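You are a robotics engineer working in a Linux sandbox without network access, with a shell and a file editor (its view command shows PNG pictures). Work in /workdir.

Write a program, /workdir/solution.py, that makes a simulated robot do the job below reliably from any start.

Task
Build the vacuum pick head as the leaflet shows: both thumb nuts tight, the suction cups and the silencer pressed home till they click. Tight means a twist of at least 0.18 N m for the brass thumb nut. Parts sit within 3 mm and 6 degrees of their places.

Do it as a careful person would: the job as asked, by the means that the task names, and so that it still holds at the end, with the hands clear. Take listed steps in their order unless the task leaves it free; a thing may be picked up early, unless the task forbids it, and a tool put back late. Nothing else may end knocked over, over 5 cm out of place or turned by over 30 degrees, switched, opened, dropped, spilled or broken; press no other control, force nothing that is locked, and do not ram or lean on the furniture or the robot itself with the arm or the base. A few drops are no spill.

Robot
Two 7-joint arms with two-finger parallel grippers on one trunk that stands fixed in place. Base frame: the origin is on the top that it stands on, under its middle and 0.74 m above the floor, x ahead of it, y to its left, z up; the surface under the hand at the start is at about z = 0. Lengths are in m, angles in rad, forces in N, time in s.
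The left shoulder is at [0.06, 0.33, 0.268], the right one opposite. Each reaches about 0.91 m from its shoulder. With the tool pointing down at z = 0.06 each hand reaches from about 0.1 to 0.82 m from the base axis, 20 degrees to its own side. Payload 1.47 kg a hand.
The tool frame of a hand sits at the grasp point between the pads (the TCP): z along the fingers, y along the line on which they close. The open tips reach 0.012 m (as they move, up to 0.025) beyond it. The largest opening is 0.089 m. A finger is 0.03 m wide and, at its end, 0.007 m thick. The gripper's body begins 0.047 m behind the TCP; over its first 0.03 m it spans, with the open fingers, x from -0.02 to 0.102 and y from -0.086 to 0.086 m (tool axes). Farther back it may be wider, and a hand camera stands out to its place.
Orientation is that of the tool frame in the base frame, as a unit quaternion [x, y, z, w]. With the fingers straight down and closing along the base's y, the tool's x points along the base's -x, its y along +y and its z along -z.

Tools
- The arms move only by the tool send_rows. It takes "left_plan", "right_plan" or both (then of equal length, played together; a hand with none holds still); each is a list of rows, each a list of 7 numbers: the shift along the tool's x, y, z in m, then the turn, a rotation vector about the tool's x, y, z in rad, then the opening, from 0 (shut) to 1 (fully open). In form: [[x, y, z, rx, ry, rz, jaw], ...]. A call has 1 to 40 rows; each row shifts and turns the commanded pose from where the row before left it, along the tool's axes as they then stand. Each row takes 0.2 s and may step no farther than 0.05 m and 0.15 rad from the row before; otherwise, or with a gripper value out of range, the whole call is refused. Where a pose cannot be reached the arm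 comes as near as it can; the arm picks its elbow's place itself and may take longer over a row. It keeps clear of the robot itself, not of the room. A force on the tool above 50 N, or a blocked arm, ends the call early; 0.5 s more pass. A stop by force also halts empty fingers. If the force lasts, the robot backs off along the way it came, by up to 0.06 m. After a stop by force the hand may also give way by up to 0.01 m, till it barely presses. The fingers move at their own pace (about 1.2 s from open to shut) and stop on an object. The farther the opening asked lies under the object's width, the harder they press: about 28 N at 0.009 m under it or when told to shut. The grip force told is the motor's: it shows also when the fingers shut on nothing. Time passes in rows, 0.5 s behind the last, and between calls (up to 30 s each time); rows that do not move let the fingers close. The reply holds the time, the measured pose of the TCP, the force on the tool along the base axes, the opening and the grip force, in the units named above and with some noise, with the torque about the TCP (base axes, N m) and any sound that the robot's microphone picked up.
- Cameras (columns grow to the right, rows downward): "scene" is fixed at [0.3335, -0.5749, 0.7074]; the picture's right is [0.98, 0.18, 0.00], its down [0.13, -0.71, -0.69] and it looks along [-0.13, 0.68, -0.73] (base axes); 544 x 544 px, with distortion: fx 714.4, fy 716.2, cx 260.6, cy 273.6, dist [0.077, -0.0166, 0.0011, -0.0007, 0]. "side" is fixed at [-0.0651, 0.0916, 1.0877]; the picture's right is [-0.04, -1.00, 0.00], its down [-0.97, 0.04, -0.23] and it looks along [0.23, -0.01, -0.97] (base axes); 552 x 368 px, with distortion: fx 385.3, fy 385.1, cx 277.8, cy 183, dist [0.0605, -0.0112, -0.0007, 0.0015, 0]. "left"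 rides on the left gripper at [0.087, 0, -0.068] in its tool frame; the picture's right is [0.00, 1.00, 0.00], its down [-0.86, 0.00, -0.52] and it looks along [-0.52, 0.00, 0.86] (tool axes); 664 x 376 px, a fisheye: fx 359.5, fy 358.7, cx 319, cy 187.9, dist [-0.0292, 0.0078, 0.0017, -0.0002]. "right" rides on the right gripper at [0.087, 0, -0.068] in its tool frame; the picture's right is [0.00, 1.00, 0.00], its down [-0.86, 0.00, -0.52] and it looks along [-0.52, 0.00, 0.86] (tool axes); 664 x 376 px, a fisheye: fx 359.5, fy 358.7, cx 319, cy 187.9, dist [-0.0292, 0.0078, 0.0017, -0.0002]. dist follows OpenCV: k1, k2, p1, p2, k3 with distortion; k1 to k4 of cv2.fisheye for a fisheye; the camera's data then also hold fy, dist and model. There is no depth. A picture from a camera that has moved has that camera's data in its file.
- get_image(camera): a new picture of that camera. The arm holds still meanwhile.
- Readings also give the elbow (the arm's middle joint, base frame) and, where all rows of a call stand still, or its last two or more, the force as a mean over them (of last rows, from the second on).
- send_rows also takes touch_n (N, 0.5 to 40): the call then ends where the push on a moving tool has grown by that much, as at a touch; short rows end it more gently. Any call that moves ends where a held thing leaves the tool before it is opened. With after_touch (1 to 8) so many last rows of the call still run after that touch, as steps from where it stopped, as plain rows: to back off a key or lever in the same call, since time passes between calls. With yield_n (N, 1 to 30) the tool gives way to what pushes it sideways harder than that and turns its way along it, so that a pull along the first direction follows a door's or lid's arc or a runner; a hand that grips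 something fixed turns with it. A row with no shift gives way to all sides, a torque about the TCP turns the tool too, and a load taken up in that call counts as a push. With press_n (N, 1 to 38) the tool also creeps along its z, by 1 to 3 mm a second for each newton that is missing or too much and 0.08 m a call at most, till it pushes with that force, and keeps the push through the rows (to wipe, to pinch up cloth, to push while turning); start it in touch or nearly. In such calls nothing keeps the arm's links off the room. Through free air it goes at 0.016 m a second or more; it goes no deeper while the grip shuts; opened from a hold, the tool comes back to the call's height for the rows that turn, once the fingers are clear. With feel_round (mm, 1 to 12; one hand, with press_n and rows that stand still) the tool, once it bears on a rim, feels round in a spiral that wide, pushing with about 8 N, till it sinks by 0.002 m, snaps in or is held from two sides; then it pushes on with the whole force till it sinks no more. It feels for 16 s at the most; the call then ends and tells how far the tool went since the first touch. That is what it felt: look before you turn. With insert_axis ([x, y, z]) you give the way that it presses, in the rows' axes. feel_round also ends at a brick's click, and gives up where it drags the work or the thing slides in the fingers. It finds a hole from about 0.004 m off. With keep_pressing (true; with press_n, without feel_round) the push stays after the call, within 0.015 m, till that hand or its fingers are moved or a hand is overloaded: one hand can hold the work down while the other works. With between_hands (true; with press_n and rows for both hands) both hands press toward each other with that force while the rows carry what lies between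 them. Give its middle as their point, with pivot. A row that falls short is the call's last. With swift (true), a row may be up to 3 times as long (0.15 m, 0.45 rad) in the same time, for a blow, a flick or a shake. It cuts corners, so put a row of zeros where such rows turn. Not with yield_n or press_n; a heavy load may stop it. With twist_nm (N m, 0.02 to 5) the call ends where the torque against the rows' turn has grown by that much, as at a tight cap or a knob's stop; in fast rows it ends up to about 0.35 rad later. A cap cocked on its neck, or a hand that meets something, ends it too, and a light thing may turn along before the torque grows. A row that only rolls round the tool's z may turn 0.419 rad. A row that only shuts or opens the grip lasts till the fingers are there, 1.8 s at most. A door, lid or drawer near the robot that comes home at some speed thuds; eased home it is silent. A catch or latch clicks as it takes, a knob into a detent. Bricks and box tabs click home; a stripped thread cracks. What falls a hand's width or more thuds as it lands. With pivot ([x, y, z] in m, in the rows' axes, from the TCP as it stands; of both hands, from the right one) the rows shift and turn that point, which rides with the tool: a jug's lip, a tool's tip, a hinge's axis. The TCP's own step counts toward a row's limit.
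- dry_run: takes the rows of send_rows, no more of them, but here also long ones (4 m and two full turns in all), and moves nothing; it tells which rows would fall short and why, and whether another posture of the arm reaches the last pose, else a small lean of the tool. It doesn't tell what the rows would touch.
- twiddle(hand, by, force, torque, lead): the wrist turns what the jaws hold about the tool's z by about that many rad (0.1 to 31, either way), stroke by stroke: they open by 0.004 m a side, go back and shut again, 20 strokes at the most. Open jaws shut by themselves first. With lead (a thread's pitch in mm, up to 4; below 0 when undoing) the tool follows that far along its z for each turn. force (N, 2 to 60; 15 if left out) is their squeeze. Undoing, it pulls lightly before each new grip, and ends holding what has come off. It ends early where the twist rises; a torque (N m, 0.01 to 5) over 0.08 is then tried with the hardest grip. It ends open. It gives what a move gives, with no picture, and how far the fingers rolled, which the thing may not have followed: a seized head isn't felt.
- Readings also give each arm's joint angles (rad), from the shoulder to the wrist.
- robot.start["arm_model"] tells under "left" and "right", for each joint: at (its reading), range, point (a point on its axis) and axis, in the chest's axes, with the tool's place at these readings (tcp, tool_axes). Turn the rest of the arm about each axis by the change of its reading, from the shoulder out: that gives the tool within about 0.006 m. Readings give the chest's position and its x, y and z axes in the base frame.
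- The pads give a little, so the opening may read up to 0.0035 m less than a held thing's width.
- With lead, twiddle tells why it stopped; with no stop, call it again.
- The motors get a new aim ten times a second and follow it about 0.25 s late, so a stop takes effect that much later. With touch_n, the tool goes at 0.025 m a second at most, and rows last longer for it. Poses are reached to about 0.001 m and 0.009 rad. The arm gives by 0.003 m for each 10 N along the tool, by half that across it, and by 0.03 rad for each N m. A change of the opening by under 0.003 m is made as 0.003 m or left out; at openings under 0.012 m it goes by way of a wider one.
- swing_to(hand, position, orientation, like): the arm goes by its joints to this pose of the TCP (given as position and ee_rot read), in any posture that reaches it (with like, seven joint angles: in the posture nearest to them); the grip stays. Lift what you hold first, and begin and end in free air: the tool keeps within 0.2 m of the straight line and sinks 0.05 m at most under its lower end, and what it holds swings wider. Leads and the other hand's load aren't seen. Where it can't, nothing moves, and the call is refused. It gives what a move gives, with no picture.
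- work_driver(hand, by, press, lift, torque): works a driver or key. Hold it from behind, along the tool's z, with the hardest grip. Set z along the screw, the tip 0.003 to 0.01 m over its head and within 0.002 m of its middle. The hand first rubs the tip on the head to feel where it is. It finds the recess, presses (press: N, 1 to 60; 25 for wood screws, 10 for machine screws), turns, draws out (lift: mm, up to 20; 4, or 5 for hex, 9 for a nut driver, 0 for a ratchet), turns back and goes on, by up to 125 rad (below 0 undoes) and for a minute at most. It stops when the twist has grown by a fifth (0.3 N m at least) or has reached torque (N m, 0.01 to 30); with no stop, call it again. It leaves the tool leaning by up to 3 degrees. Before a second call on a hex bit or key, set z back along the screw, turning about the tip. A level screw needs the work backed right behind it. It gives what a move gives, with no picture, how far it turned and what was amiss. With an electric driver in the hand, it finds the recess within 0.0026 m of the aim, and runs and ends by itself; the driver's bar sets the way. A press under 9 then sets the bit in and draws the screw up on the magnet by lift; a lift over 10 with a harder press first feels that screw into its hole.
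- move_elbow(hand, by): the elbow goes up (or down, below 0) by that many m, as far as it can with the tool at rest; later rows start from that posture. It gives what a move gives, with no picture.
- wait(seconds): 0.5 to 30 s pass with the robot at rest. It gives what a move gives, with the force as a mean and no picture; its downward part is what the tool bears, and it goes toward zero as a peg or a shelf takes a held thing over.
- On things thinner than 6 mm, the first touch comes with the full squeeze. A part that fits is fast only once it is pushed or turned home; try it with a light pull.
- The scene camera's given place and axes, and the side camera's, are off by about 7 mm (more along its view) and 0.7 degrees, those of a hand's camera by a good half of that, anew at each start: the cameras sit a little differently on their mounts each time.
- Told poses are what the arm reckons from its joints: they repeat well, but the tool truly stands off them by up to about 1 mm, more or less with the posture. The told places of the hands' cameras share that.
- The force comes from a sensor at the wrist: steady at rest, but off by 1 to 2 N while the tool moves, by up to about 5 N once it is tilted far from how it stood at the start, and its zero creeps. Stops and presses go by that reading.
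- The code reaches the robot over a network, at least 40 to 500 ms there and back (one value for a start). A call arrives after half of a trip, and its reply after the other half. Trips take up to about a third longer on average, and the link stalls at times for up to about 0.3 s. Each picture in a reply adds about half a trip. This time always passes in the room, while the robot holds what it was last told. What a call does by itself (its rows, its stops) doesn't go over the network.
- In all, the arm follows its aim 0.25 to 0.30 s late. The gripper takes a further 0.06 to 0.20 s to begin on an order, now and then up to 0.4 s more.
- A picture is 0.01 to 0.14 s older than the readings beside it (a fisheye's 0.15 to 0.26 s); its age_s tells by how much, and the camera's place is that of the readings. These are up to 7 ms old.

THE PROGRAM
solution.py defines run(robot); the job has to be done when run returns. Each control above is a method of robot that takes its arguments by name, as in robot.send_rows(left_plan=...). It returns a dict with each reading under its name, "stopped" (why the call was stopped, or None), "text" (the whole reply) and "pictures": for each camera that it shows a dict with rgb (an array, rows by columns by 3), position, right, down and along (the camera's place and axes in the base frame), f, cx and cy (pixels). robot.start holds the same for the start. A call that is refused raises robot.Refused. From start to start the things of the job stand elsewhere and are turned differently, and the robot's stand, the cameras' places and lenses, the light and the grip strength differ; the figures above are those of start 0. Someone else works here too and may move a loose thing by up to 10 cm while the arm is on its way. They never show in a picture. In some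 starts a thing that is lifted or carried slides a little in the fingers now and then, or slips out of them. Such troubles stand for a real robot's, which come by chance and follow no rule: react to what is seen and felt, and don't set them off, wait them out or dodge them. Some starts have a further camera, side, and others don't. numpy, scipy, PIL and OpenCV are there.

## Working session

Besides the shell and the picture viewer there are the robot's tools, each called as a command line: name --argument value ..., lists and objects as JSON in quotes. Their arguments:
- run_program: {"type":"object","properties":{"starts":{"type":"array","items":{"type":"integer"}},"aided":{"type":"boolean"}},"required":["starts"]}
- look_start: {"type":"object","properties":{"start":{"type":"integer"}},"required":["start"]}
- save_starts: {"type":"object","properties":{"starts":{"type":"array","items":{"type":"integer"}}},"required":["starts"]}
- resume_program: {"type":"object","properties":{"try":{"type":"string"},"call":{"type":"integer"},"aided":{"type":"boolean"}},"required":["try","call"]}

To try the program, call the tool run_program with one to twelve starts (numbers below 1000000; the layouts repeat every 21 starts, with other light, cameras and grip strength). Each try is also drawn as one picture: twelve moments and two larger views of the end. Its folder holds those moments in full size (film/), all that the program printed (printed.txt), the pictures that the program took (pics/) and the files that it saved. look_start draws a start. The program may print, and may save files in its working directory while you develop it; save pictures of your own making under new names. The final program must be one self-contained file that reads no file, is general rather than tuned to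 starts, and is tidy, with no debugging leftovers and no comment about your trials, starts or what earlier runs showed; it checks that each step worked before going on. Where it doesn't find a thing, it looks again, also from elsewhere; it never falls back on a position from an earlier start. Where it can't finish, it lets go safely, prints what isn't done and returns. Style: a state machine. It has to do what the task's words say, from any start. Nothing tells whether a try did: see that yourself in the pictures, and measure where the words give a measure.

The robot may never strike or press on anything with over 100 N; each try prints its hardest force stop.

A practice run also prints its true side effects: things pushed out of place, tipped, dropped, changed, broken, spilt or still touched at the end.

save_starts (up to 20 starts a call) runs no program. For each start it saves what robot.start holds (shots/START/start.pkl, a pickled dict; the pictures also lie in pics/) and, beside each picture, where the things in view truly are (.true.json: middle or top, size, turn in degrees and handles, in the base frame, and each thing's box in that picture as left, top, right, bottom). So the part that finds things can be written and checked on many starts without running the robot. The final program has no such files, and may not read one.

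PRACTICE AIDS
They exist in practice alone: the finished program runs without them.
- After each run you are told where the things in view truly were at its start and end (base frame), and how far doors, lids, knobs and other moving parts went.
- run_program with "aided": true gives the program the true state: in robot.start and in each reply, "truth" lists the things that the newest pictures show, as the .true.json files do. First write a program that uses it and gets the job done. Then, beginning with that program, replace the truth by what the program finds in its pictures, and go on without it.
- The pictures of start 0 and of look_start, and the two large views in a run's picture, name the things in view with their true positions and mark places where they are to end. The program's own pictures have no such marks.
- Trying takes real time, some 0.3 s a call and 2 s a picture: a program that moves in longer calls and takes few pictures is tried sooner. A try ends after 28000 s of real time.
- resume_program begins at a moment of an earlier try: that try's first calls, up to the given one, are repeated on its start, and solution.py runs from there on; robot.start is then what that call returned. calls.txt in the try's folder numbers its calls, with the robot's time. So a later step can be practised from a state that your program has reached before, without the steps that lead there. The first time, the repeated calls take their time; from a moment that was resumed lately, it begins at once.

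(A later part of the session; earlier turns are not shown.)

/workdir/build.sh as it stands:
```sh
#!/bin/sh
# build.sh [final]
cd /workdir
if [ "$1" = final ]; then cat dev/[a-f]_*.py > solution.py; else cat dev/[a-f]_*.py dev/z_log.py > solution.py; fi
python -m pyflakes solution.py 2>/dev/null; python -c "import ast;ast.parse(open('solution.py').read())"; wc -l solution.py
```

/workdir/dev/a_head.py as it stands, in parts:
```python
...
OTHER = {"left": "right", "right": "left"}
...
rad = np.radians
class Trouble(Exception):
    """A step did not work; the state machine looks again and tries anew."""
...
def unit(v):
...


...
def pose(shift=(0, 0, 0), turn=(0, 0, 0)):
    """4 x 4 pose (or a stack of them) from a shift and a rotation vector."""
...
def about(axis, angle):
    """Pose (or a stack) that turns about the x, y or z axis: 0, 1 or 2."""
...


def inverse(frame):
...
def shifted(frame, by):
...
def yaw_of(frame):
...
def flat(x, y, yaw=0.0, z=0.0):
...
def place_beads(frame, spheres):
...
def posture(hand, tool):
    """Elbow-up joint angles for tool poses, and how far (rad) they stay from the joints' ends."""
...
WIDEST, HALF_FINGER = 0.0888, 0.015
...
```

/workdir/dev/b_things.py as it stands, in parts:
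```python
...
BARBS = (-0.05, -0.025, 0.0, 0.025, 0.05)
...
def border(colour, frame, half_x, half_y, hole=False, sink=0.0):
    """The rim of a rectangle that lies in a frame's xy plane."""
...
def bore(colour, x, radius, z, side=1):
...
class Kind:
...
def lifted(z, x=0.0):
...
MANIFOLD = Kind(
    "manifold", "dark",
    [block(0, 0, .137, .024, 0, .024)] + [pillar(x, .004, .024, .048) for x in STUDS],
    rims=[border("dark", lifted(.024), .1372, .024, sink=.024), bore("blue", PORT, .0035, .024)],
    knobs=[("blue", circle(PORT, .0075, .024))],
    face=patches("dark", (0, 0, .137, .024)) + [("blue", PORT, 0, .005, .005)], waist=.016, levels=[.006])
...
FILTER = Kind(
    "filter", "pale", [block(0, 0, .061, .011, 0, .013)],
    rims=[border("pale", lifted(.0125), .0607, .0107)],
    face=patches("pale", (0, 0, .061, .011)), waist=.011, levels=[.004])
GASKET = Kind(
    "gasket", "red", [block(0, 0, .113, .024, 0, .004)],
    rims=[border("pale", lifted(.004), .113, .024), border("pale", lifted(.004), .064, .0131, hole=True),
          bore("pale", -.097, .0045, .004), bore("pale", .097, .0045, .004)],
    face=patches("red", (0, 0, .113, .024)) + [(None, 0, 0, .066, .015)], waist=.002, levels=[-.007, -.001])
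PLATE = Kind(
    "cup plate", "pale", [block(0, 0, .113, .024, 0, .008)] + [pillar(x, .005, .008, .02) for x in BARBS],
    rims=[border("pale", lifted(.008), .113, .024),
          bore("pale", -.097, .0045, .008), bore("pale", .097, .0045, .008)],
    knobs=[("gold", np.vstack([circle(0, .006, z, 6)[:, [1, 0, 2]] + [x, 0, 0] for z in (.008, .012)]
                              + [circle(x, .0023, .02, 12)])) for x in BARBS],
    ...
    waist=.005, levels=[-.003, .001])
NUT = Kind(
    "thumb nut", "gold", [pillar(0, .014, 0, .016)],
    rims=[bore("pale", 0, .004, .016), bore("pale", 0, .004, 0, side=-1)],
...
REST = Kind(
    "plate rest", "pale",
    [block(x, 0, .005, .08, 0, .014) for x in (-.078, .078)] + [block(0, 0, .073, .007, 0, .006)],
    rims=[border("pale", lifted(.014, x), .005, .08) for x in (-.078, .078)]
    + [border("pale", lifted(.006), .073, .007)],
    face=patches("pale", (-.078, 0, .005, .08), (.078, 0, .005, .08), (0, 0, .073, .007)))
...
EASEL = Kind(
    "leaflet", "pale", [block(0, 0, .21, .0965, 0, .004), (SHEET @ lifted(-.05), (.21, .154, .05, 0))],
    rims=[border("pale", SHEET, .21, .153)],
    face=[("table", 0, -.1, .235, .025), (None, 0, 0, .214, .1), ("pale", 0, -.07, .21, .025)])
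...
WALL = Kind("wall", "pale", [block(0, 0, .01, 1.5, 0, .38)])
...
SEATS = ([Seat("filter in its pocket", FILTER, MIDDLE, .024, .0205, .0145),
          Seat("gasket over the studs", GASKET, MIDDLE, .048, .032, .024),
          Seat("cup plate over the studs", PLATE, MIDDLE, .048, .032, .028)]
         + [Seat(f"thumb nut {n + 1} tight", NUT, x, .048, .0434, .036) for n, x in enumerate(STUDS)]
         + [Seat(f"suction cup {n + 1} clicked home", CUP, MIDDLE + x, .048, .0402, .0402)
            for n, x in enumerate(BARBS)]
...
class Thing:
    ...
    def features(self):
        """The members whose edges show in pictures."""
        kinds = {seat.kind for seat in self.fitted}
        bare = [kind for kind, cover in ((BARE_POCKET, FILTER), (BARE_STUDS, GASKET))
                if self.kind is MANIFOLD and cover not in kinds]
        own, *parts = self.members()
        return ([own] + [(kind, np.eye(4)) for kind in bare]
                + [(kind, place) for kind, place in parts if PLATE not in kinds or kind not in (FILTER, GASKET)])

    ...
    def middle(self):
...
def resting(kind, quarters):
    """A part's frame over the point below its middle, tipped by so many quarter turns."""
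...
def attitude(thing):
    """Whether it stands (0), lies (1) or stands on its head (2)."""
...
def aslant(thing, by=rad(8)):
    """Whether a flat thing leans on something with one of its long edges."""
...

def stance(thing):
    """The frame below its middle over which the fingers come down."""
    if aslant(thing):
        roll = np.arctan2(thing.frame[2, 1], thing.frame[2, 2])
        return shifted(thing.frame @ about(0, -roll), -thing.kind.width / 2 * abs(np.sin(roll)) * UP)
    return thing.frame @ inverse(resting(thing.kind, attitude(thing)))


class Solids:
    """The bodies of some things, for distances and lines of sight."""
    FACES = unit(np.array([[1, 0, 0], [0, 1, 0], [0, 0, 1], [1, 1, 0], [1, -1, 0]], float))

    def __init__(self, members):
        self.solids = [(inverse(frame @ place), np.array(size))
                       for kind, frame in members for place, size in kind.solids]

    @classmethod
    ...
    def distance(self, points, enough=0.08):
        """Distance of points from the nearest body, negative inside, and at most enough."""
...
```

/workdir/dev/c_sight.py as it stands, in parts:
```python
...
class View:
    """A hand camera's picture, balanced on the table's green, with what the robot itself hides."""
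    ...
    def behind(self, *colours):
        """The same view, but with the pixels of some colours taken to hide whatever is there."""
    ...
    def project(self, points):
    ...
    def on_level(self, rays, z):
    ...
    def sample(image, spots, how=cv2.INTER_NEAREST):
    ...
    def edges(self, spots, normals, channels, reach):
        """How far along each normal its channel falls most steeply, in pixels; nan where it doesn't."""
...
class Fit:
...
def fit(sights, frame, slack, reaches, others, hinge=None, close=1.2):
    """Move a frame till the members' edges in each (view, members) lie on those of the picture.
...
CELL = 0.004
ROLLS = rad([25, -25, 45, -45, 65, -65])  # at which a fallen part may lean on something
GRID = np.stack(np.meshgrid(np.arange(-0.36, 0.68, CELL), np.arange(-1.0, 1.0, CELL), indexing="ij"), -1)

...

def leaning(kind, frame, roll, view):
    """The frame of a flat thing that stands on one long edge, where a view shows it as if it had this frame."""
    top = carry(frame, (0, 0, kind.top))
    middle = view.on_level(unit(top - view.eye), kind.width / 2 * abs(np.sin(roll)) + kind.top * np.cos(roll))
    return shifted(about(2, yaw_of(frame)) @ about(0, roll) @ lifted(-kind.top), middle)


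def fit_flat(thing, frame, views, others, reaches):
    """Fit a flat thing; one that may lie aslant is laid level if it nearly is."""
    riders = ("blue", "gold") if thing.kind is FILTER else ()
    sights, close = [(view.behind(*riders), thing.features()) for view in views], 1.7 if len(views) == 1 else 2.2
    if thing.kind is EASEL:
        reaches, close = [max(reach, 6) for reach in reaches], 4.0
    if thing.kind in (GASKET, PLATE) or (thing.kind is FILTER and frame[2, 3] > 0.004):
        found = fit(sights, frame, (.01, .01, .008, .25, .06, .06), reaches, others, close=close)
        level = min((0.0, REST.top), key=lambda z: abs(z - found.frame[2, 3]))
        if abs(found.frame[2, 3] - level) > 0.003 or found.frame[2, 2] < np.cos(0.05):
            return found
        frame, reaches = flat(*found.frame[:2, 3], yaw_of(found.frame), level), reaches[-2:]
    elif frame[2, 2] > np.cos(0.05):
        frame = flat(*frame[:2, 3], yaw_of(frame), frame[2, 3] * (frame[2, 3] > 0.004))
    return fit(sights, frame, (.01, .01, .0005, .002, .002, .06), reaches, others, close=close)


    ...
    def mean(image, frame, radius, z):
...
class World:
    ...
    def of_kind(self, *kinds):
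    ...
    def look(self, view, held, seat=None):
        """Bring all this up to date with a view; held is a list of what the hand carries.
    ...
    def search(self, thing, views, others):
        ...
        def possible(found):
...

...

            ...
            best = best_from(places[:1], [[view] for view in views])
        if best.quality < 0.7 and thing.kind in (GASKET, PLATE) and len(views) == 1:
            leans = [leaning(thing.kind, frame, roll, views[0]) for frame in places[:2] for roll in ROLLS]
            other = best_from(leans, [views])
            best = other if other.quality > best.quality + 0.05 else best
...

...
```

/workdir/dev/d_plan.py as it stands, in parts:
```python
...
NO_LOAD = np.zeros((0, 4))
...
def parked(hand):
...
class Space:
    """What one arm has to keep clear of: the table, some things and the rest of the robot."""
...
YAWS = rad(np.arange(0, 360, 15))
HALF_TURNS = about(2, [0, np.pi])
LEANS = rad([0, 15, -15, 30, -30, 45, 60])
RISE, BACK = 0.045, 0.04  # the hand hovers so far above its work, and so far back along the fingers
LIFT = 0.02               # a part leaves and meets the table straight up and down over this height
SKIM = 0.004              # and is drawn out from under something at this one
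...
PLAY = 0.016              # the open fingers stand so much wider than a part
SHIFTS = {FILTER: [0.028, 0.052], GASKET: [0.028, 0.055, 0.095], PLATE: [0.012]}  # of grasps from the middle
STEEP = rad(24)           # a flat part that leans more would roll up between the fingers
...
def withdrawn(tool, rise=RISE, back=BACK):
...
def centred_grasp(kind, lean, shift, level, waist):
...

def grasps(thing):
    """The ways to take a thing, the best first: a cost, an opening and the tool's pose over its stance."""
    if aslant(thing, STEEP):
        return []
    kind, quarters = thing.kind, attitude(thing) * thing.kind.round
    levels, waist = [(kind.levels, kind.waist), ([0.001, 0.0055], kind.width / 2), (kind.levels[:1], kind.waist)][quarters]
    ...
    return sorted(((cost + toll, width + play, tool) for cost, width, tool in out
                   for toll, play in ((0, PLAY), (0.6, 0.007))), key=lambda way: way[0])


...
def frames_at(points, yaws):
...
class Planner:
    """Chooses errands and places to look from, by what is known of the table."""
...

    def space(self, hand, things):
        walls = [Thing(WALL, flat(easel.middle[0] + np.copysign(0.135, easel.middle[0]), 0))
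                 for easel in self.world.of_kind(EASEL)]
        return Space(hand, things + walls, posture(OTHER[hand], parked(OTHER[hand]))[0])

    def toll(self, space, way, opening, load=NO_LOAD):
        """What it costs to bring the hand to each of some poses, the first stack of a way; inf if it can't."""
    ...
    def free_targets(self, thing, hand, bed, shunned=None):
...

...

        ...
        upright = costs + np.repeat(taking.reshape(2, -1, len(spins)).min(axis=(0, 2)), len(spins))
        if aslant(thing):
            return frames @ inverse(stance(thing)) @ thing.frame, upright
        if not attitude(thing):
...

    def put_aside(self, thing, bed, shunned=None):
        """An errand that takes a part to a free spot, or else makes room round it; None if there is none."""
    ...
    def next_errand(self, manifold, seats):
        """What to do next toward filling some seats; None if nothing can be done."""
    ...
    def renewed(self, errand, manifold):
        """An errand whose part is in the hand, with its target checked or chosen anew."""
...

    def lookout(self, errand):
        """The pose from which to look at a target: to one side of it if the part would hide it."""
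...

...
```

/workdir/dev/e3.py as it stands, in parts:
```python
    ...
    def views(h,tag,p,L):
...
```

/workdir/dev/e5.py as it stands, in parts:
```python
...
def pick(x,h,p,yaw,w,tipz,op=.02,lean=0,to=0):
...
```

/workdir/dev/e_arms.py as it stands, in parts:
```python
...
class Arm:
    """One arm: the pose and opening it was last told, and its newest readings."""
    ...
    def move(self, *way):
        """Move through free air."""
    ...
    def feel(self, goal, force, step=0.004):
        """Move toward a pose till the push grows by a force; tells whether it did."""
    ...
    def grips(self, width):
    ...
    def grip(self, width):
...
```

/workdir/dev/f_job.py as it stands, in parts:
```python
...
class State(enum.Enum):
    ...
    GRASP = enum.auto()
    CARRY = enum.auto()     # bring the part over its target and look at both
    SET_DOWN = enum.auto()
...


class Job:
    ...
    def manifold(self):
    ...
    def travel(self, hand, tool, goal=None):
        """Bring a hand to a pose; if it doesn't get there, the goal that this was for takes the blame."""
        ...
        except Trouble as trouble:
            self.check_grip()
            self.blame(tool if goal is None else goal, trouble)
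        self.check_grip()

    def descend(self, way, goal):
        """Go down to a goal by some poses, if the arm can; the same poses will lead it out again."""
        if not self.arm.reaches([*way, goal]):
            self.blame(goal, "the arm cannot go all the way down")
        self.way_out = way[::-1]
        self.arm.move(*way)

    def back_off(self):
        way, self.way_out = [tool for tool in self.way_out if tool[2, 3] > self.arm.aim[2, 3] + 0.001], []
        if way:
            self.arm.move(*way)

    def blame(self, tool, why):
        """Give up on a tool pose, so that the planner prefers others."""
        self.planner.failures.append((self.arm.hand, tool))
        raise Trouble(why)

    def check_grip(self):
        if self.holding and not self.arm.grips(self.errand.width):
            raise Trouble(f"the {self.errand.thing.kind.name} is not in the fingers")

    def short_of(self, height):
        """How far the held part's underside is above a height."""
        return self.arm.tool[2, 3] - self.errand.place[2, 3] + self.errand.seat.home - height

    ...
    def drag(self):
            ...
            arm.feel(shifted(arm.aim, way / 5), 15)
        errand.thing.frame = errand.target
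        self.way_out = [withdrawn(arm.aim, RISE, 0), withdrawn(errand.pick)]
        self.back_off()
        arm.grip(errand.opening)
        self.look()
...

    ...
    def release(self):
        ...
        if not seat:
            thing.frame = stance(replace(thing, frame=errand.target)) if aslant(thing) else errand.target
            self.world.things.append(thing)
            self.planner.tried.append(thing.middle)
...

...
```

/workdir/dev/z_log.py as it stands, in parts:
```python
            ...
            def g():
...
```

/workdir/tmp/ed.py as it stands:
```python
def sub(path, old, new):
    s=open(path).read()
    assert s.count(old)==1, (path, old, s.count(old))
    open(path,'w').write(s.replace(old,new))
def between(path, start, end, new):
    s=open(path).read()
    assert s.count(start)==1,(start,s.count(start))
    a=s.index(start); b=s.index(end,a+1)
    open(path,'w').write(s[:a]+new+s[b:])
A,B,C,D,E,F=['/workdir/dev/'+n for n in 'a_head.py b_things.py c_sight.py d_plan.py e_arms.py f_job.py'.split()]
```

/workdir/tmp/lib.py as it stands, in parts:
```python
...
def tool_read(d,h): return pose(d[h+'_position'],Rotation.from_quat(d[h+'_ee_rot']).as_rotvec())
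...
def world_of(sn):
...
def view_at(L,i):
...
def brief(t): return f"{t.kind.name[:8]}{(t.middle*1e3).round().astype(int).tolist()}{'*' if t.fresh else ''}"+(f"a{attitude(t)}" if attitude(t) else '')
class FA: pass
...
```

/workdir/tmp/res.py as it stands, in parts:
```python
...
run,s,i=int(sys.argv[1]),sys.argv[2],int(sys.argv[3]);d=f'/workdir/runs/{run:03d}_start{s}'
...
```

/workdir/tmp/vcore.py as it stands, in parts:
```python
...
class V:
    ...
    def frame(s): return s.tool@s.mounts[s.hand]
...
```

```bash
cd /workdir/tmp; export OMP_NUM_THREADS=1; python - <<'E'
from ed import *
# things
sub(B,'''NUT = Kind(
    "thumb nut"''','''FALLEN = {PLATE: Kind("back", "pale", [], rims=[border("pale", lifted(0), .113, .024)]
                      + [bore("pale", x, .0045, 0, side=-1) for x in (-.097, .097)]),
          FILTER: Kind("edge", "pale", [], rims=[border("pale", pose((0, .011, .0065), (rad(90), 0, 0)), .0607, .0062)])}
NUT = Kind(
    "thumb nut"''')
sub(B,'''        """The members whose edges show in pictures."""
''','''        """The members whose edges show in pictures."""
        if fallen(self):
            return [(FALLEN[self.kind], np.eye(4))]
''')
between(B,'''def stance(thing):''','''class Solids:''','''def fallen(thing):
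    """Whether it is the plate on its barbs or the filter on its long edge."""
    return thing.kind in FALLEN and thing.frame[2, 2] < 0.2


def rolled(kind, roll):
    """A flat part's frame over the point below its middle, rolled onto one of its long edges."""
    height = (kind.width * abs(np.sin(roll)) + kind.top * abs(np.cos(roll))) / 2
    return lifted(height) @ about(0, roll) @ lifted(-kind.top / 2)


def stance(thing):
    """The frame below its middle over which the fingers come down."""
    if aslant(thing) or fallen(thing):
        return thing.frame @ inverse(rolled(thing.kind, np.arctan2(*thing.frame[2, 1:3])))
    return thing.frame @ inverse(resting(thing.kind, attitude(thing)))


''')
# sight
sub(C,'''ROLLS = rad([25, -25, 45, -45, 65, -65])  # at which a fallen part may lean on something
''','''ROLLS = {FILTER: [90], GASKET: [25, -25, 45, -45, 65, -65],  # degrees at which a dropped part may come to rest
         PLATE: [25, -25, 45, -45, 65, -65, 152, -152, 180]}
''')
between(C,'''def leaning(kind, frame, roll, view):''','''        level = min((0.0, REST.top)''','''def leaning(kind, frame, roll, view):
    """The frame of a flat thing that stands on one long edge, where a view shows it as if it had this frame."""
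    tipped = Thing(kind, about(2, yaw_of(frame)) @ rolled(kind, roll))
    ray = unit(carry(frame, (0, 0, kind.top)) - view.eye)
    return shifted(tipped.frame, view.on_level(ray, tipped.middle[2]) - tipped.middle)


def fit_flat(thing, frame, views, others, reaches):
    """Fit a flat thing; one that may lie aslant is laid level if it nearly is."""
    thing, riders = replace(thing, frame=frame), ("blue", "gold") if thing.kind is FILTER else ()
    sights, close = [(view.behind(*riders), thing.features()) for view in views], 1.7 if len(views) == 1 else 2.2
    if thing.kind is EASEL:
        reaches, close = [max(reach, 6) for reach in reaches], 4.0
    if fallen(thing):
        found = fit(sights, frame, (.01, .01, .01, .25 * (thing.kind is PLATE), .06, .06), reaches, others, close=close)
        barbs = views[0].project(carry(found.frame, np.outer(BARBS, (1, 0, 0))))
        return replace(found, quality=0.0) if View.sample(views[0].masks["gold"], barbs[None]).mean() > 0.5 else found
    if thing.kind in (GASKET, PLATE) or (thing.kind is FILTER and frame[2, 3] > 0.004):
        found = fit(sights, frame, (.01, .01, .008, .25, .06, .06), reaches, others, close=close)
''')
sub(C,'''        if best.quality < 0.7 and thing.kind in (GASKET, PLATE) and len(views) == 1:
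            leans = [leaning(thing.kind, frame, roll, views[0]) for frame in places[:2] for roll in ROLLS]
''','''        if best.quality < 0.7 and thing.kind in ROLLS and len(views) == 1:
            leans = [leaning(thing.kind, frame, rad(roll), views[0]) for frame in places[:2] for roll in ROLLS[thing.kind]]
''')
# plan
sub(D,'''    if aslant(thing, STEEP):
        return []
    kind, quarters''','''    if fallen(thing) and (thing.kind is FILTER or not aslant(thing, STEEP + rad(10))):
        width = thing.kind.top if thing.kind is FILTER else thing.kind.width
        return [(toll, width + play, shared_grasp(thing.kind)) for toll, play in PLAYS]
    if aslant(thing, STEEP):
        return []
    kind, quarters''')
sub(D,'''                   for toll, play in ((0, PLAY), (0.6, 0.007))), key''','''                   for toll, play in PLAYS), key''')
sub(D,'''SHIFTS = {FILTER''','''PLAYS = ((0, PLAY), (0.6, 0.007))  # or less, at a cost
SHIFTS = {FILTER''')
sub(D,'''def grasps(thing):''','''def shared_grasp(kind):
    """The grasp on a flat part that leaves room for the other hand beside it."""
    return centred_grasp(kind, 0.0, 0.026, kind.levels[0] - 0.003, kind.waist)


def grasps(thing):''')
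sub(D,'''        if aslant(thing):
            return frames @''','''        if aslant(thing) or fallen(thing):
            return frames @''')
sub(D,'''    def space(self, hand, things):
        walls = [Thing(WALL, flat(easel.middle[0] + np.copysign(0.135, easel.middle[0]), 0))
                 for easel in self.world.of_kind(EASEL)]
        return Space(hand, things + walls, posture(OTHER[hand], parked(OTHER[hand]))[0])
''','''    def space(self, hand, things, other_tool=None):
        """The room for a hand while the other one is parked, or at a tool pose."""
        walls = [Thing(WALL, flat(easel.middle[0] + np.copysign(0.135, easel.middle[0]), 0))
                 for easel in self.world.of_kind(EASEL)]
        other_tool = parked(OTHER[hand]) if other_tool is None else other_tool
        return Space(hand, things + walls, posture(OTHER[hand], other_tool)[0])
''')
sub(D,'''    def lookout(self, errand):''','''    def meeting(self, errand):
        """The poses of the hand that holds a fallen part and of the other one, which takes it the right way up."""
        kind, giver, taker = errand.thing.kind, errand.hand, OTHER[errand.hand]
        points = np.mgrid[0.1:0.5:0.07, -0.1:0.11:0.1, 0.16:0.3:0.06].reshape(3, -1).T
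        frames = (frames_at(points, YAWS[::3])[:, None] @ about(0, YAWS[::3])).reshape(-1, 4, 4)
        gives = frames @ inverse(errand.hold)
        takes = frames @ HALF_TURNS[int(errand.hold[0, 0] > 0)] @ shared_grasp(kind)
        load = place_beads(errand.hold, errand.thing.beads())
        costs = 10 * frames[:, 2, 3] + sum(
            self.toll(self.space(hand, self.world.things), [tools, withdrawn(tools, 0, APART)], WIDEST, beads)
            for hand, tools, beads in ((giver, gives, load), (taker, takes, NO_LOAD)))
        for n in np.argsort(costs)[:min(np.isfinite(costs).sum(), 40)]:
            if all(np.isfinite(self.toll(self.space(hand, [], other), [withdrawn(tool, 0, APART)[None]], WIDEST))
                   for hand, tool, other in ((giver, gives[n], takes[n]), (taker, takes[n], gives[n]))):
                return gives[n], takes[n]
        raise Trouble(f"there is no room to hand the {kind.name} over")

    def lookout(self, errand):''')
sub(D,'''LIFT = 0.02 ''','''APART = 0.1               # a hand draws so far back from the other one before it swings
LIFT = 0.02 ''')
# job
sub(F,'''    CARRY = enum.auto() ''','''    TURN_OVER = enum.auto()  # hand a fallen part to the other hand, which takes it the right way up
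    CARRY = enum.auto() ''')
sub(F,'''        self.check_grip()
        return State.CARRY

    def carry(self):''','''        self.check_grip()
        return State.TURN_OVER if fallen(errand.thing) else State.CARRY

    def turn_over(self):
        giver, errand, thing = self.arm, self.errand, self.errand.thing
        idle = taker = self.arms[OTHER[giver.hand]]
        give, take = self.planner.meeting(errand)
        self.travel(giver.hand, give)
        try:
            things = self.world.things + [replace(thing, frame=give @ errand.hold)]
            taker.travel(self.planner.space(taker.hand, things, give), withdrawn(take, 0, APART))
            taker.grip(thing.kind.width + PLAY + 0.008)
            taker.move(withdrawn(take, 0))
            if not taker.feel(take, 4) and distance(taker.tool, take) < 0.003:
                taker.grip(0)
            if not taker.grips(thing.kind.width):
                self.blame(give, f"the other hand does not get hold of the {thing.kind.name}")
            idle, self.arm, self.planner.arm = giver, taker, taker
            thing.frame, hold = flat(*take[:2, 3]), inverse(take) @ give @ errand.hold
            self.errand = replace(errand, hand=taker.hand, hold=hold, opening=thing.kind.width + PLAY, target=None)
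        finally:
            idle.grip(idle.opening + 0.02)
            idle.move(withdrawn(idle.aim, 0, APART))
            idle.travel(self.planner.space(idle.hand, self.world.things, self.arm.aim), parked(idle.hand))
        self.errand = self.planner.renewed(self.errand, self.manifold)
        return State.CARRY

    def carry(self):''')
sub(F,'''            thing.frame = stance(replace(thing, frame=errand.target)) if aslant(thing) else errand.target
''','''            thing.frame = errand.target
            if aslant(thing) and not fallen(thing):
                thing.frame = stance(thing)
''')
E
cat > t100.py <<'E'
from lib import *
L=load(39,198)
for i in (22,23,24,25,26):
    w=world_of(L[i]['before']);v=view_at(L,i);t=time.time();w.look(v,[],SEATS[2])
    for p in w.of_kind(PLATE): print(i,brief(p),np.degrees([yaw_of(p.frame),np.arctan2(*p.frame[2,1:3]),np.arcsin(p.frame[2,0])]).round(1),carry(p.frame,(0,0,.01)).round(4),round(time.time()-t,1))
    if i==23:
        a=FA();a.hand='left';a.joints=np.array(L[i]['read']['left_joint angles']);a.tool=tool_read(L[i]['read'],'left');P=Planner(w,a)
        e=P.next_errand(w.of_kind(MANIFOLD)[0],SEATS[2:]);print(e and (e.hand,brief(e.thing),e.cost,e.pick.round(3),e.hold))
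        if e and e.hold is not None:
            t=time.time();g,k=P.meeting(e);print(g.round(2),k.round(2),posture(e.hand,g),posture(OTHER[e.hand],k),time.time()-t)
E
python t100.py
```

```text
23 cup plat[250, 117, 20]*a2 [136.9 167.   -4.8] [0.2514 0.1179 0.0145] 1.2
('right', 'cup plat[250, 117, 20]*a2', np.float64(5.771896308304077), array([[-0.728,  0.683,  0.061,  0.231],
       [ 0.681,  0.73 , -0.057,  0.135],
       [-0.083,  0.   , -0.997,  0.025],
       [ 0.   ,  0.   ,  0.   ,  1.   ]]), array([[ 1.00000000e+00,  6.44132729e-17,  2.06690279e-17,
        -2.60000000e-02],
       [ 6.29663862e-18,  9.74481232e-01,  2.24468990e-01,
        -8.97875961e-04],
       [-5.60880592e-18, -2.24468990e-01,  9.74481232e-01,
         2.83192059e-03],
       [ 0.00000000e+00,  0.00000000e+00,  0.00000000e+00,
         1.00000000e+00]]))
[[-1.    0.    0.    0.28]
 [ 0.    0.22  0.97 -0.  ]
 [-0.    0.97 -0.22  0.16]
 [ 0.    0.    0.    1.  ]] [[ 1.   -0.   -0.    0.34]
 [-0.   -0.   -1.    0.02]
 [ 0.    1.   -0.    0.16]
 [ 0.    0.    0.    1.  ]] (array([ 0.48569008, -0.14976869,  0.        ,  2.86855293,  1.92913229,
        1.16868644,  1.97612723]), np.float64(0.2708677126006531)) (array([ 0.2543471 ,  0.1864884 ,  0.        ,  2.70356723,  1.81746499,
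        1.50813049, -1.32702996]), np.float64(0.3825350134904395)) 1.0058181285858154
24 cup plat[250, 117, 19]*a2 [136.9 167.1  -3.5] [0.2513 0.118  0.0128] 1.0
25 cup plat[249, 118, 15]*a2 [136.8 166.8  -2.4] [0.2501 0.1188 0.0092] 1.3
26 cup plat[248, 119, 18]*a2 [136.8 168.1  -5. ] [0.249  0.1198 0.0125] 0.8
```

```bash
cd /workdir; python tmp/res.py 39 198 22 1
```

```text
2482 solution.py
154 286.2 s get_image 285.9
```

resume_program --try "039_start198" --call 154 --aided true

```text
start 198: the program ran to its end; ended at 416 s after 63 calls; force stops 0; side effects: none; picture: runs/040_start198/film.png
truly, at the start (base frame, m): sintered filter middle [0.351, -0.102, 0.007], turned 60.0 degrees; hard gasket middle [0.147, 0.57, 0.016], turned -92.0 degrees; cup plate middle [0.245, 0.531, 0.024], turned 78.0 degrees; brass thumb nut middle [0.11, 0.032, 0.008], turned -51.0 degrees; brass thumb nut middle [0.136, -0.032, 0.008], turned -165.0 degrees; suction cup middle [0.349, 0.204, 0.012], turned 151.0 degrees; suction cup middle [0.223, -0.172, 0.012], turned 50.0 degrees; suction cup middle [-0.037, 0.121, 0.012], turned -118.0 degrees; suction cup middle [0.203, -0.068, 0.012], turned -90.0 degrees; suction cup middle [0.338, -0.112, 0.025], turned -102.0 degrees; plug-in silencer middle [0.136, -0.226, 0.02], turned -114.0 degrees; pick head leaflet middle [0.496, 0.334, 0.133], turned -86.0 degrees; peg board middle [0.257, -0.062, 0.011], turned -90.0 degrees; vacuum manifold middle [0.16, 0.234, 0.024], turned -90.0 degrees
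truly, at the end (base frame, m): sintered filter middle [0.306, 0.142, 0.021], turned 120.0 degrees; hard gasket middle [0.307, 0.142, 0.026], turned -60.0 degrees; cup plate middle [0.307, 0.142, 0.038], turned -60.0 degrees; brass thumb nut middle [0.11, 0.032, 0.008], turned -51.0 degrees; brass thumb nut middle [0.136, -0.032, 0.008], turned -165.0 degrees; suction cup middle [0.349, 0.204, 0.012], turned 151.0 degrees; suction cup middle [0.223, -0.172, 0.012], turned 50.0 degrees; suction cup middle [-0.037, 0.121, 0.012], turned -118.0 degrees; suction cup middle [0.203, -0.068, 0.012], turned -90.0 degrees; suction cup middle [0.4, -0.14, 0.012], turned -117.0 degrees; plug-in silencer middle [0.136, -0.226, 0.02], turned -114.0 degrees
The pick head is built.
clock 415.5 pictures 7 cpu 9
```

```bash
cd /workdir/tmp; export OMP_NUM_THREADS=1; python tr.py 040 198 0 380 tj | cut -c1-200
```

```text
287.5 rows l 1 [0.3073 0.1427 0.1408] [0.3,-0.4,-0.3] [.06,.06,-.01] .0644 [0.5,-0.4,0.1,2.7,0.1,0.8,-0.5]
288.6 swing_to l 0 [0.3073 0.1427 0.1408] [0.3,-0.3,-0.3] [.05,.06,-.01] .0644 [0.5,-0.4,0.1,2.7,0.1,0.8,-0.5]
29.0 picture 0
29.0 CHOOSE
29.0 SEARCH
293.9 swing_to l 0 [0.2998 0.1396 0.2697] [0.3,-0.3,-0.3] [.05,.04,-.01] .0644 [0.7,-0.6,.0,2.5,-.0,1.3,-0.6]
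295.9 rows l 1 [0.2999 0.1396 0.2696] [0.4,-0.5,-0.2] [.08,.07,-.01] .0888 [0.7,-0.6,.0,2.5,-.0,1.3,-0.6]
297.2 picture 1
297.2 CHOOSE
297.2 errand right cup plate att 2 -> aside cost 5.8 open .055 lean -3 [0.2313 0.1351 .0236] [0.4791 -.0400 .0183] cpu 1.0
297.2 APPROACH
302.7 swing_to l 0 [0.3013 0.5782 0.3382] [0.4,-0.6,-0.2] [.09,.07,-.01] .0888 [-0.8,-0.4,-.0,2.2,-.0,1.4,-0.3]
306.2 swing_to l 0 [-0.1837 0.6211 0.4004] [0.6,-0.8,.0] [0.12,0.11,-.01] .0888 [-2.2,-0.3,-0.1,1.9,-.0,1.6,.0]
308.6 swing_to r 0 [.0019 -0.6545 0.3305] [.0,-0.5,0.1] [.08,.01,.0] .0375 [-1.8,-0.5,.0,2.2,.0,1.4,-.0]
312.2 swing_to r 0 [0.4750 -0.4440 0.2367] [-0.3,-0.4,0.1] [.07,-.03,.0] .0375 [-0.3,-0.1,.0,2.2,-.0,1.1,-0.5]
315.8 swing_to r 0 [0.2304 0.1361 0.1088] [.0,-0.4,-0.2] [.07,.02,.0] .0375 [1.2,0.3,.0,2.1,-0.1,0.8,-1.1]
317.3 rows r 1 [0.2304 0.1361 0.1087] [.0,-0.3,-0.2] [.05,.01,.0] .0545 [1.2,0.3,.0,2.1,-0.1,0.8,-1.1]
318.7 picture 2
318.7 CHOOSE
318.7 errand right cup plate att 2 -> aside cost 3.1 open .055 lean -6 [0.2301 0.1357 .0245] [0.1200 0.1391 .0184] cpu 0.5
318.7 GRASP
322.6 rows r 4 [0.2293 0.1362 .0446] [-0.2,-0.3,0.2] [.06,-.01,.01] .0545 [1.2,0.4,.0,2.1,-0.2,0.7,-1.0]
324.7 rows r 5 {touch_n: 4} [0.2312 0.1354 .0243] [.0,-0.4,0.2] [.07,.02,.01] .0545 [1.2,0.4,.0,2.1,-0.2,0.7,-1.0]
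327.1 rows r 1 [0.2310 0.1354 .0250] [0.4,0.2,.0] [.03,.04,.01] .0483 [1.2,0.4,.0,2.1,-0.2,0.7,-1.0]
328.9 rows r 4 [0.2276 0.1378 0.1098] [-0.1,-0.3,-2.6] [.09,.05,.0] .0483 [1.2,0.3,0.1,2.1,-0.1,0.9,-1.0]
328.9 TURN_OVER
331.3 swing_to r 0 [0.2285 0.1377 0.1797] [0.2,-0.5,-2.5] [0.11,.08,.01] .0483 [1.2,0.2,0.1,2.0,-0.1,1.0,-1.1]
333.5 swing_to r 0 [0.1646 .0129 0.1037] [-0.5,0.8,-2.5] [.0,-.05,.01] .0483 [0.8,0.3,.0,2.3,0.9,1.4,-1.3]
336.6 swing_to r 0 [0.3349 -.0029 0.1589] [-1.3,1.0,-3.7] [0.11,.0,-0.2] .0483 [0.2,0.4,.0,2.6,1.8,1.8,-1.5]
339.7 swing_to l 0 [0.3046 0.5216 0.2183] [2.0,-1.2,.0] [0.1,0.19,-0.14] .0888 [-1.2,-0.1,-0.1,2.4,0.7,1.6,0.9]
342.7 swing_to l 0 [0.2841 0.1160 0.1600] [2.6,-1.7,0.4] [.06,.01,-0.39] .0888 [-0.2,0.1,.0,2.9,1.4,1.6,1.8]
344.3 rows l 1 [0.2841 0.1160 0.1599] [2.7,-2.0,0.5] [.08,.02,-0.42] .072 [-0.2,0.1,.0,2.9,1.4,1.6,1.8]
345.8 rows l 3 [0.2840 .0562 0.1602] [2.8,-1.6,0.8] [0.13,.01,-0.44] .072 [-.0,0.1,0.2,2.9,1.7,1.5,1.8]
348.9 rows l 11 {touch_n: 4} [0.2843 .0161 0.1602] [2.4,-2.0,0.7] [0.1,.02,-0.37] .072 [0.1,0.1,0.2,2.9,1.9,1.5,1.8]
351.4 rows l 1 [0.2843 .0171 0.1600] [2.3,-0.9,0.3] [-0.17,-.05,-0.48] .0481 [0.1,0.1,0.2,2.9,1.9,1.5,1.8]
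352.9 rows r 1 [0.3350 -.0029 0.1585] [-1.3,0.9,-1.3] [0.12,.07,-0.2] .0683 [0.2,0.4,.0,2.6,1.8,1.8,-1.5]
354.6 rows r 4 [0.3342 -.0997 0.1355] [-1.3,1.0,-1.2] [0.11,.07,-0.19] .0683 [0.1,0.5,-0.2,2.6,1.5,1.9,-1.6]
358.0 swing_to r 0 [0.3286 -0.5206 0.2100] [-0.7,0.4,-1.3] [.08,-0.1,-.07] .0683 [-1.1,0.1,-0.1,2.2,0.8,1.7,-0.8]
360.3 swing_to r 0 [-0.1847 -0.6195 0.4006] [-0.4,-0.1,0.2] [.05,-.03,.0] .0683 [-2.2,-0.3,-0.1,1.9,-.0,1.6,.0]
360.3 CARRY
363.9 swing_to l 0 [0.2158 0.1746 0.1495] [0.6,-0.2,-0.1] [.07,.06,-.01] .0481 [0.8,-0.9,.0,3.0,.0,1.1,1.6]
367.3 swing_to l 0 [0.5018 -.0067 0.1061] [0.6,-0.4,-2.3] [.08,.05,-.01] .0481 [0.7,0.4,-.0,1.9,.0,0.9,1.2]
368.6 picture 3
368.6 SET_DOWN
371.5 rows l 4 [0.5041 -.0065 .0457] [0.2,-0.5,-2.4] [0.1,-.01,-.01] .0481 [0.6,0.5,-.0,1.9,.0,0.8,1.1]
374.3 rows l 8 {touch_n: 3} [0.5031 -.0059 .0239] [0.4,-0.5,-2.1] [0.11,.01,-.01] .0481 [0.6,0.6,-.0,1.9,0.1,0.7,1.1] TOUCH8 
374.3 RELEASE
375.9 rows l 1 [0.5037 -.0065 .0242] [0.4,-0.5,0.1] [.07,.07,-.01] .0644 [0.6,0.6,-.0,1.9,0.1,0.7,1.1]
378.4 rows l 4 [0.5057 -.0052 0.1074] [0.5,-0.2,-0.1] [.03,.09,-.01] .0644 [0.6,0.4,-.0,1.8,.0,0.9,1.1]
379.8 picture 4
379.8 CHOOSE
379.8 errand left cup plate att 0 -> cup plate over the studs cost 1.7 open .064 lean 0 [0.4794 -.0195 .0223] [0.3070 0.1416 .0279] cpu 1.5
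379.8 GRASP
```

View /workdir/runs/040_start198/film.png

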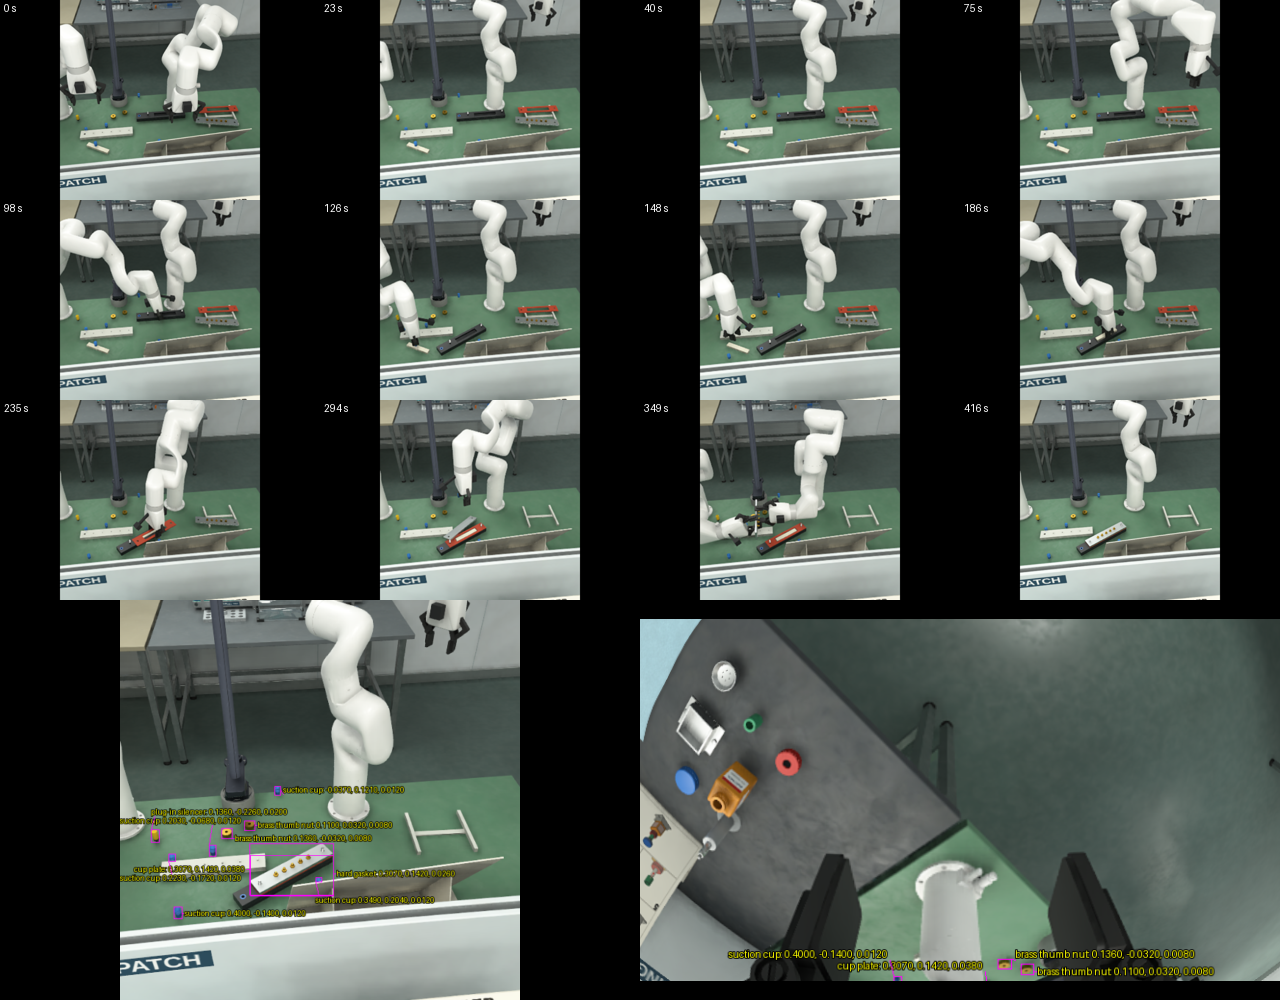

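```bash
cd /workdir; cat > tmp/c1.py <<'E'
def setup(job):
    real=job.turn_over
    def once():
        job.turn_over=real
        return State.CARRY
    job.turn_over=once
setup(job)
E
python tmp/res.py 39 198 22 1 tmp/c1.py
```

```text
2482 solution.py
154 286.2 s get_image 285.9
```

resume_program --try "039_start198" --call 154 --aided true

```text
start 198: the program ran to its end; ended at 447 s after 85 calls; force stops 0; side effects: none; picture: runs/041_start198/film.png
truly, at the start (base frame, m): sintered filter middle [0.351, -0.102, 0.007], turned 60.0 degrees; hard gasket middle [0.147, 0.57, 0.016], turned -92.0 degrees; cup plate middle [0.245, 0.531, 0.024], turned 78.0 degrees; brass thumb nut middle [0.11, 0.032, 0.008], turned -51.0 degrees; brass thumb nut middle [0.136, -0.032, 0.008], turned -165.0 degrees; suction cup middle [0.349, 0.204, 0.012], turned 151.0 degrees; suction cup middle [0.223, -0.172, 0.012], turned 50.0 degrees; suction cup middle [-0.037, 0.121, 0.012], turned -118.0 degrees; suction cup middle [0.203, -0.068, 0.012], turned -90.0 degrees; suction cup middle [0.338, -0.112, 0.025], turned -102.0 degrees; plug-in silencer middle [0.136, -0.226, 0.02], turned -114.0 degrees; pick head leaflet middle [0.496, 0.334, 0.133], turned -86.0 degrees; peg board middle [0.257, -0.062, 0.011], turned -90.0 degrees; vacuum manifold middle [0.16, 0.234, 0.024], turned -90.0 degrees
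truly, at the end (base frame, m): sintered filter middle [0.306, 0.142, 0.021], turned 120.0 degrees; hard gasket middle [0.307, 0.142, 0.026], turned -60.0 degrees; cup plate middle [0.307, 0.142, 0.038], turned -60.0 degrees; brass thumb nut middle [0.11, 0.032, 0.008], turned -51.0 degrees; brass thumb nut middle [0.136, -0.032, 0.008], turned -165.0 degrees; suction cup middle [0.349, 0.204, 0.012], turned 151.0 degrees; suction cup middle [0.223, -0.172, 0.012], turned 50.0 degrees; suction cup middle [-0.037, 0.121, 0.012], turned -118.0 degrees; suction cup middle [0.203, -0.068, 0.012], turned -90.0 degrees; suction cup middle [0.4, -0.14, 0.012], turned -117.0 degrees; plug-in silencer middle [0.136, -0.226, 0.02], turned -114.0 degrees
The pick head is built.
clock 447.3 pictures 9 cpu 11
```

```bash
cd /workdir/tmp; export OMP_NUM_THREADS=1; python tr.py 041 198 325 415 | grep -v swing | cut -c1-170; python - <<'E'
from lib import *
L=load(41,198)
for i in (4,5,6): print([(t['centre'],t['yaw'],t['tilt']) for t in L[i]['truth'] if t['name']=='cup plate'],[(brief(p),np.degrees([yaw_of(p.frame),np.arctan2(*p.frame[2,1:3]),np.arcsin(p.frame[2,0])]).round(1)) for p in world_of(L[i]['after']).of_kind(PLATE)])
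E
cat > c2.py <<'E'
def setup(job):
    g=globals();real=job.grasp;nxt=job.planner.next_errand;grips=Arm.grips
    def first(manifold,seats):
        thing=job.world.of_kind(FILTER)[0];old=g['grasps'];g['grasps']=lambda t:[(0,t.kind.width+PLAY,shared_grasp(t.kind))] if t.kind is FILTER else old(t)
        try: return job.planner.put_aside(thing,manifold.frame,manifold)
        finally: g['grasps']=old
    job.planner.next_errand=first
    def once():
        r=real()
        if job.errand.thing.kind is not FILTER: return r
        job.grasp=real;job.planner.next_errand=nxt
        job.errand.hold=job.errand.hold@lifted(.0065)@about(0,np.pi/2)@lifted(-.0065)
        Arm.grips=lambda s,w:s.width==0 and s.opening>.01
        release=job.release
        def rel():
            Arm.grips=grips;job.release=release;return release()
        job.release=rel
        return State.TURN_OVER
    job.grasp=once
setup(job)
E
python tr.py 039 199 40 130 e; cd ..; python tmp/res.py 39 199 10 1 tmp/c2.py
```

```text
325.3 rows r 1 [0.2297 0.1356 .0252] [-0.2,-0.5,0.3] .03 .0483 
327.0 rows r 4 [0.2263 0.1385 0.1096] [-0.1,-0.3,-2.4] .0 .0483 
327.0 CARRY
330.2 picture 3
330.2 SET_DOWN
333.2 rows r 4 [.0943 0.1401 .0416] [0.1,-0.3,-2.2] .0 .0483 
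335.9 rows r 8 {touch_n: 3} [.0939 0.1401 .0237] [0.2,-0.7,-2.1] .01 .0483  TOUCH8 
337.1 rows r 1 [.0940 0.1406 .0236] [0.3,-1.7,1.5] .05 .0483 
338.2 rows r 1 [.0940 0.1405 .0236] [0.5,-0.6,3.8] .04 .0483 
338.2 RELEASE
340.1 rows r 1 [.0939 0.1407 .0236] [-0.1,-0.5,0.1] -.01 .0557 
341.8 rows r 4 [.0939 0.1394 0.1067] [.0,-0.3,-0.3] .0 .0552 
343.2 picture 4
343.2 CHOOSE
343.2 errand right cup plate att 2 -> aside cost 2.1 open .064 lean 2 [.0932 0.1367 .0228] [0.4781 -.0400 .0207] cpu 0.5
343.2 GRASP
345.9 rows r 1 [.0940 0.1395 0.1062] [-0.1,-0.5,-0.2] .0 .0644 
347.9 rows r 4 [.0937 0.1363 .0423] [-0.2,-0.2,0.2] .0 .0644 
349.8 rows r 5 {touch_n: 4} [.0931 0.1368 .0223] [-0.1,-0.3,0.1] .0 .0644 
352.1 rows r 1 [.0933 0.1374 .0244] [-0.3,-0.1,3.5] -0.1 .0455 
354.1 rows r 4 [.0951 0.1359 0.1076] [-0.1,-0.3,-2.6] .0 .0455 
354.1 TURN_OVER
370.7 rows l 1 [0.3355 0.1158 0.1598] [2.6,-1.9,0.7] -0.4 .072 
372.3 rows l 3 [0.3360 .0556 0.1600] [2.4,-1.7,0.2] -0.38 .072 
375.2 rows l 10 {touch_n: 4} [0.3359 .0160 0.1594] [2.5,-1.9,0.7] -0.4 .072 
377.5 rows l 1 [0.3357 .0163 0.1597] [2.2,-2.2,0.3] -0.33 .0481 
379.0 rows r 1 [0.2841 -.0006 0.1629] [-0.6,0.5,-1.1] -.07 .0655 
380.7 rows r 4 [0.2838 -.0895 0.2102] [-0.4,0.7,-1.0] -.04 .0655 
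386.1 CARRY
393.4 picture 5
393.4 SET_DOWN
396.6 rows l 4 [0.4582 -.0326 .0413] [0.9,-0.2,-2.8] .01 .0481 
399.1 rows l 8 {touch_n: 3} [0.4579 -.0329 .0238] [0.2,-0.3,-1.9] -.01 .0481  TOUCH8 
400.2 rows l 1 [0.4582 -.0332 .0237] [-0.4,.0,1.5] .02 .0481 
400.2 RELEASE
402.2 rows l 1 [0.4580 -.0329 .0238] [0.2,-0.2,0.1] .0 .0644 
403.9 rows l 4 [0.4589 -.0319 0.1080] [0.5,-0.3,.0] -.01 .0644 
405.3 picture 6
405.3 CHOOSE
405.3 errand left cup plate att 0 -> cup plate over the studs cost 1.8 open .064 lean 0 [0.4796 -.0198 .0223] [0.3074 0.1415 .0279] cpu 1.7
405.3 GRASP
410.1 rows l 4 [0.4798 -.0197 .0420] [0.6,-0.5,.0] -.01 .0644 
412.2 rows l 6 {touch_n: 4} [0.4799 -.0197 .0228] [0.3,-0.2,-0.3] .0 .0644 
414.5 rows l 1 [0.4802 -.0199 .0233] [.0,-0.6,2.3] -.09 .0481 
[([0.119, 0.138, 0.01], -1.0, 151)] [('cup plat[119, 136, 18]*a2', array([179. , 151.7,   1.8]))]
[([0.479, -0.021, 0.102], -150.0, 2)] []
[([0.479, -0.02, 0.01], -149.0, 0)] [('cup plat[480, -20, 4]*', array([30.5, -0. , -0. ]))]
48.8 errand right manifold att 0 -> aside cost 1.4 open .064 lean -15 [0.2398 -0.2304 .0310] [0.3200 -0.2400 .0000] cpu 1.3
63.8 errand right manifold att 0 -> aside cost 1.0 open .064 lean -15 [0.2404 -0.2309 .0312] [0.3000 -0.2200 .0000] cpu 1.4
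83.8 errand right filter att 0 -> filter in its pocket cost 2.2 open .038 lean -15 [0.2068 0.2869 .0310] [0.3126 -0.2413 .0144] cpu 2.2
94.0 errand right filter att 0 -> filter in its pocket cost 1.8 open .038 lean -15 [0.2071 0.2873 .0312] [0.3126 -0.2413 .0144] cpu 0.6
2482 solution.py
57 83.8 s get_image 83.8
```

resume_program --try "039_start199" --call 57 --aided true

```text
start 199: the program ran to its end; ended at 192 s after 96 calls; force stops 0; side effects: none; picture: runs/042_start199/film.png
truly, at the start (base frame, m): sintered filter middle [0.205, 0.29, 0.007], turned 122.0 degrees; hard gasket middle [0.225, -0.584, 0.016], turned 91.0 degrees; cup plate middle [0.389, -0.561, 0.01], turned -78.0 degrees; brass thumb nut middle [0.289, -0.047, 0.008], turned 111.0 degrees; brass thumb nut middle [0.284, 0.062, 0.008], turned -112.0 degrees; suction cup middle [0.151, -0.197, 0.012], turned 169.0 degrees; suction cup middle [0.219, 0.103, 0.012], turned 7.0 degrees; suction cup middle [0.391, -0.172, 0.012], turned -4.0 degrees; suction cup middle [0.05, 0.124, 0.012], turned 39.0 degrees; suction cup middle [0.309, 0.145, 0.012], turned -96.0 degrees; plug-in silencer middle [0.061, 0.052, 0.02], turned -180.0 degrees; vacuum manifold middle [0.24, -0.235, 0.024], turned 90.0 degrees; peg board middle [0.15, 0.075, 0.011], turned 90.0 degrees
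truly, at the end (base frame, m): sintered filter middle [0.205, 0.29, 0.007], turned 122.0 degrees; hard gasket middle [0.225, -0.584, 0.016], turned 91.0 degrees; cup plate middle [0.389, -0.561, 0.01], turned -78.0 degrees; brass thumb nut middle [0.289, -0.047, 0.008], turned 111.0 degrees; brass thumb nut middle [0.284, 0.062, 0.008], turned -112.0 degrees; suction cup middle [0.151, -0.197, 0.012], turned 169.0 degrees; suction cup middle [0.219, 0.103, 0.012], turned 7.0 degrees; suction cup middle [0.391, -0.172, 0.012], turned -4.0 degrees; suction cup middle [0.05, 0.124, 0.012], turned 39.0 degrees; suction cup middle [0.309, 0.145, 0.012], turned -96.0 degrees; plug-in silencer middle [0.061, 0.052, 0.02], turned -180.0 degrees
[92 p1] INSPECT: no way is found to bring a filter to its seat
[97 p3] INSPECT: no way is found to bring a filter to its seat
[104 p5] INSPECT: no way is found to bring a filter to its seat
[111 p7] INSPECT: no way is found to bring a filter to its seat
[118 p9] INSPECT: no way is found to bring a filter to its seat
[124 p11] INSPECT: no way is found to bring a filter to its seat
[131 p13] INSPECT: no way is found to bring a filter to its seat
[138 p15] INSPECT: no way is found to bring a filter to its seat
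[143 p17] INSPECT: no way is found to bring a filter to its seat
[150 p19] INSPECT: no way is found to bring a filter to its seat
[156 p21] INSPECT: no way is found to bring a filter to its seat
[163 p23] INSPECT: no way is found to bring a filter to its seat
[169 p25] INSPECT: no way is found to bring a filter to its seat
[175 p27] INSPECT: no way is found to bring a filter to its seat
[182 p29] INSPECT: no way is found to bring a filter to its seat
Not done: filter in its pocket
clock 191.9 pictures 30 cpu 7
```

```bash
cd /workdir/tmp; export OMP_NUM_THREADS=1; python - <<'E'
from ed import *
sub(D,'''        return [(toll, width + play, shared_grasp(thing.kind)) for toll, play in PLAYS]
''','''        return [(toll + 2 * abs(lean), width + play, shared_grasp(thing.kind, lean))
                for lean in LEANS[:5] for toll, play in PLAYS]
''')
between(D,'''def shared_grasp(kind):''','''def grasps(thing):''','''def shared_grasp(kind, lean=0.0):
    """A grasp on a flat part that leaves room for the other hand beside it."""
    return centred_grasp(kind, lean, -0.026 if lean > 0 else 0.026, kind.levels[0] - 0.003, kind.waist)


''')
sub(D,'''HALF_TURNS[int(errand.hold[0, 0] > 0)]''','''HALF_TURNS[int(inverse(errand.hold)[0, 3] > 0)]''')
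E
sed -i 's/\[(0,t.kind.width+PLAY,shared_grasp(t.kind))\]/[(abs(l),t.kind.width+PLAY,shared_grasp(t.kind,l)) for l in LEANS[:5]]/' c2.py; cd ..;  python tmp/res.py 39 199 10 1 tmp/c2.py
```

```text
2483 solution.py
57 83.8 s get_image 83.8
```

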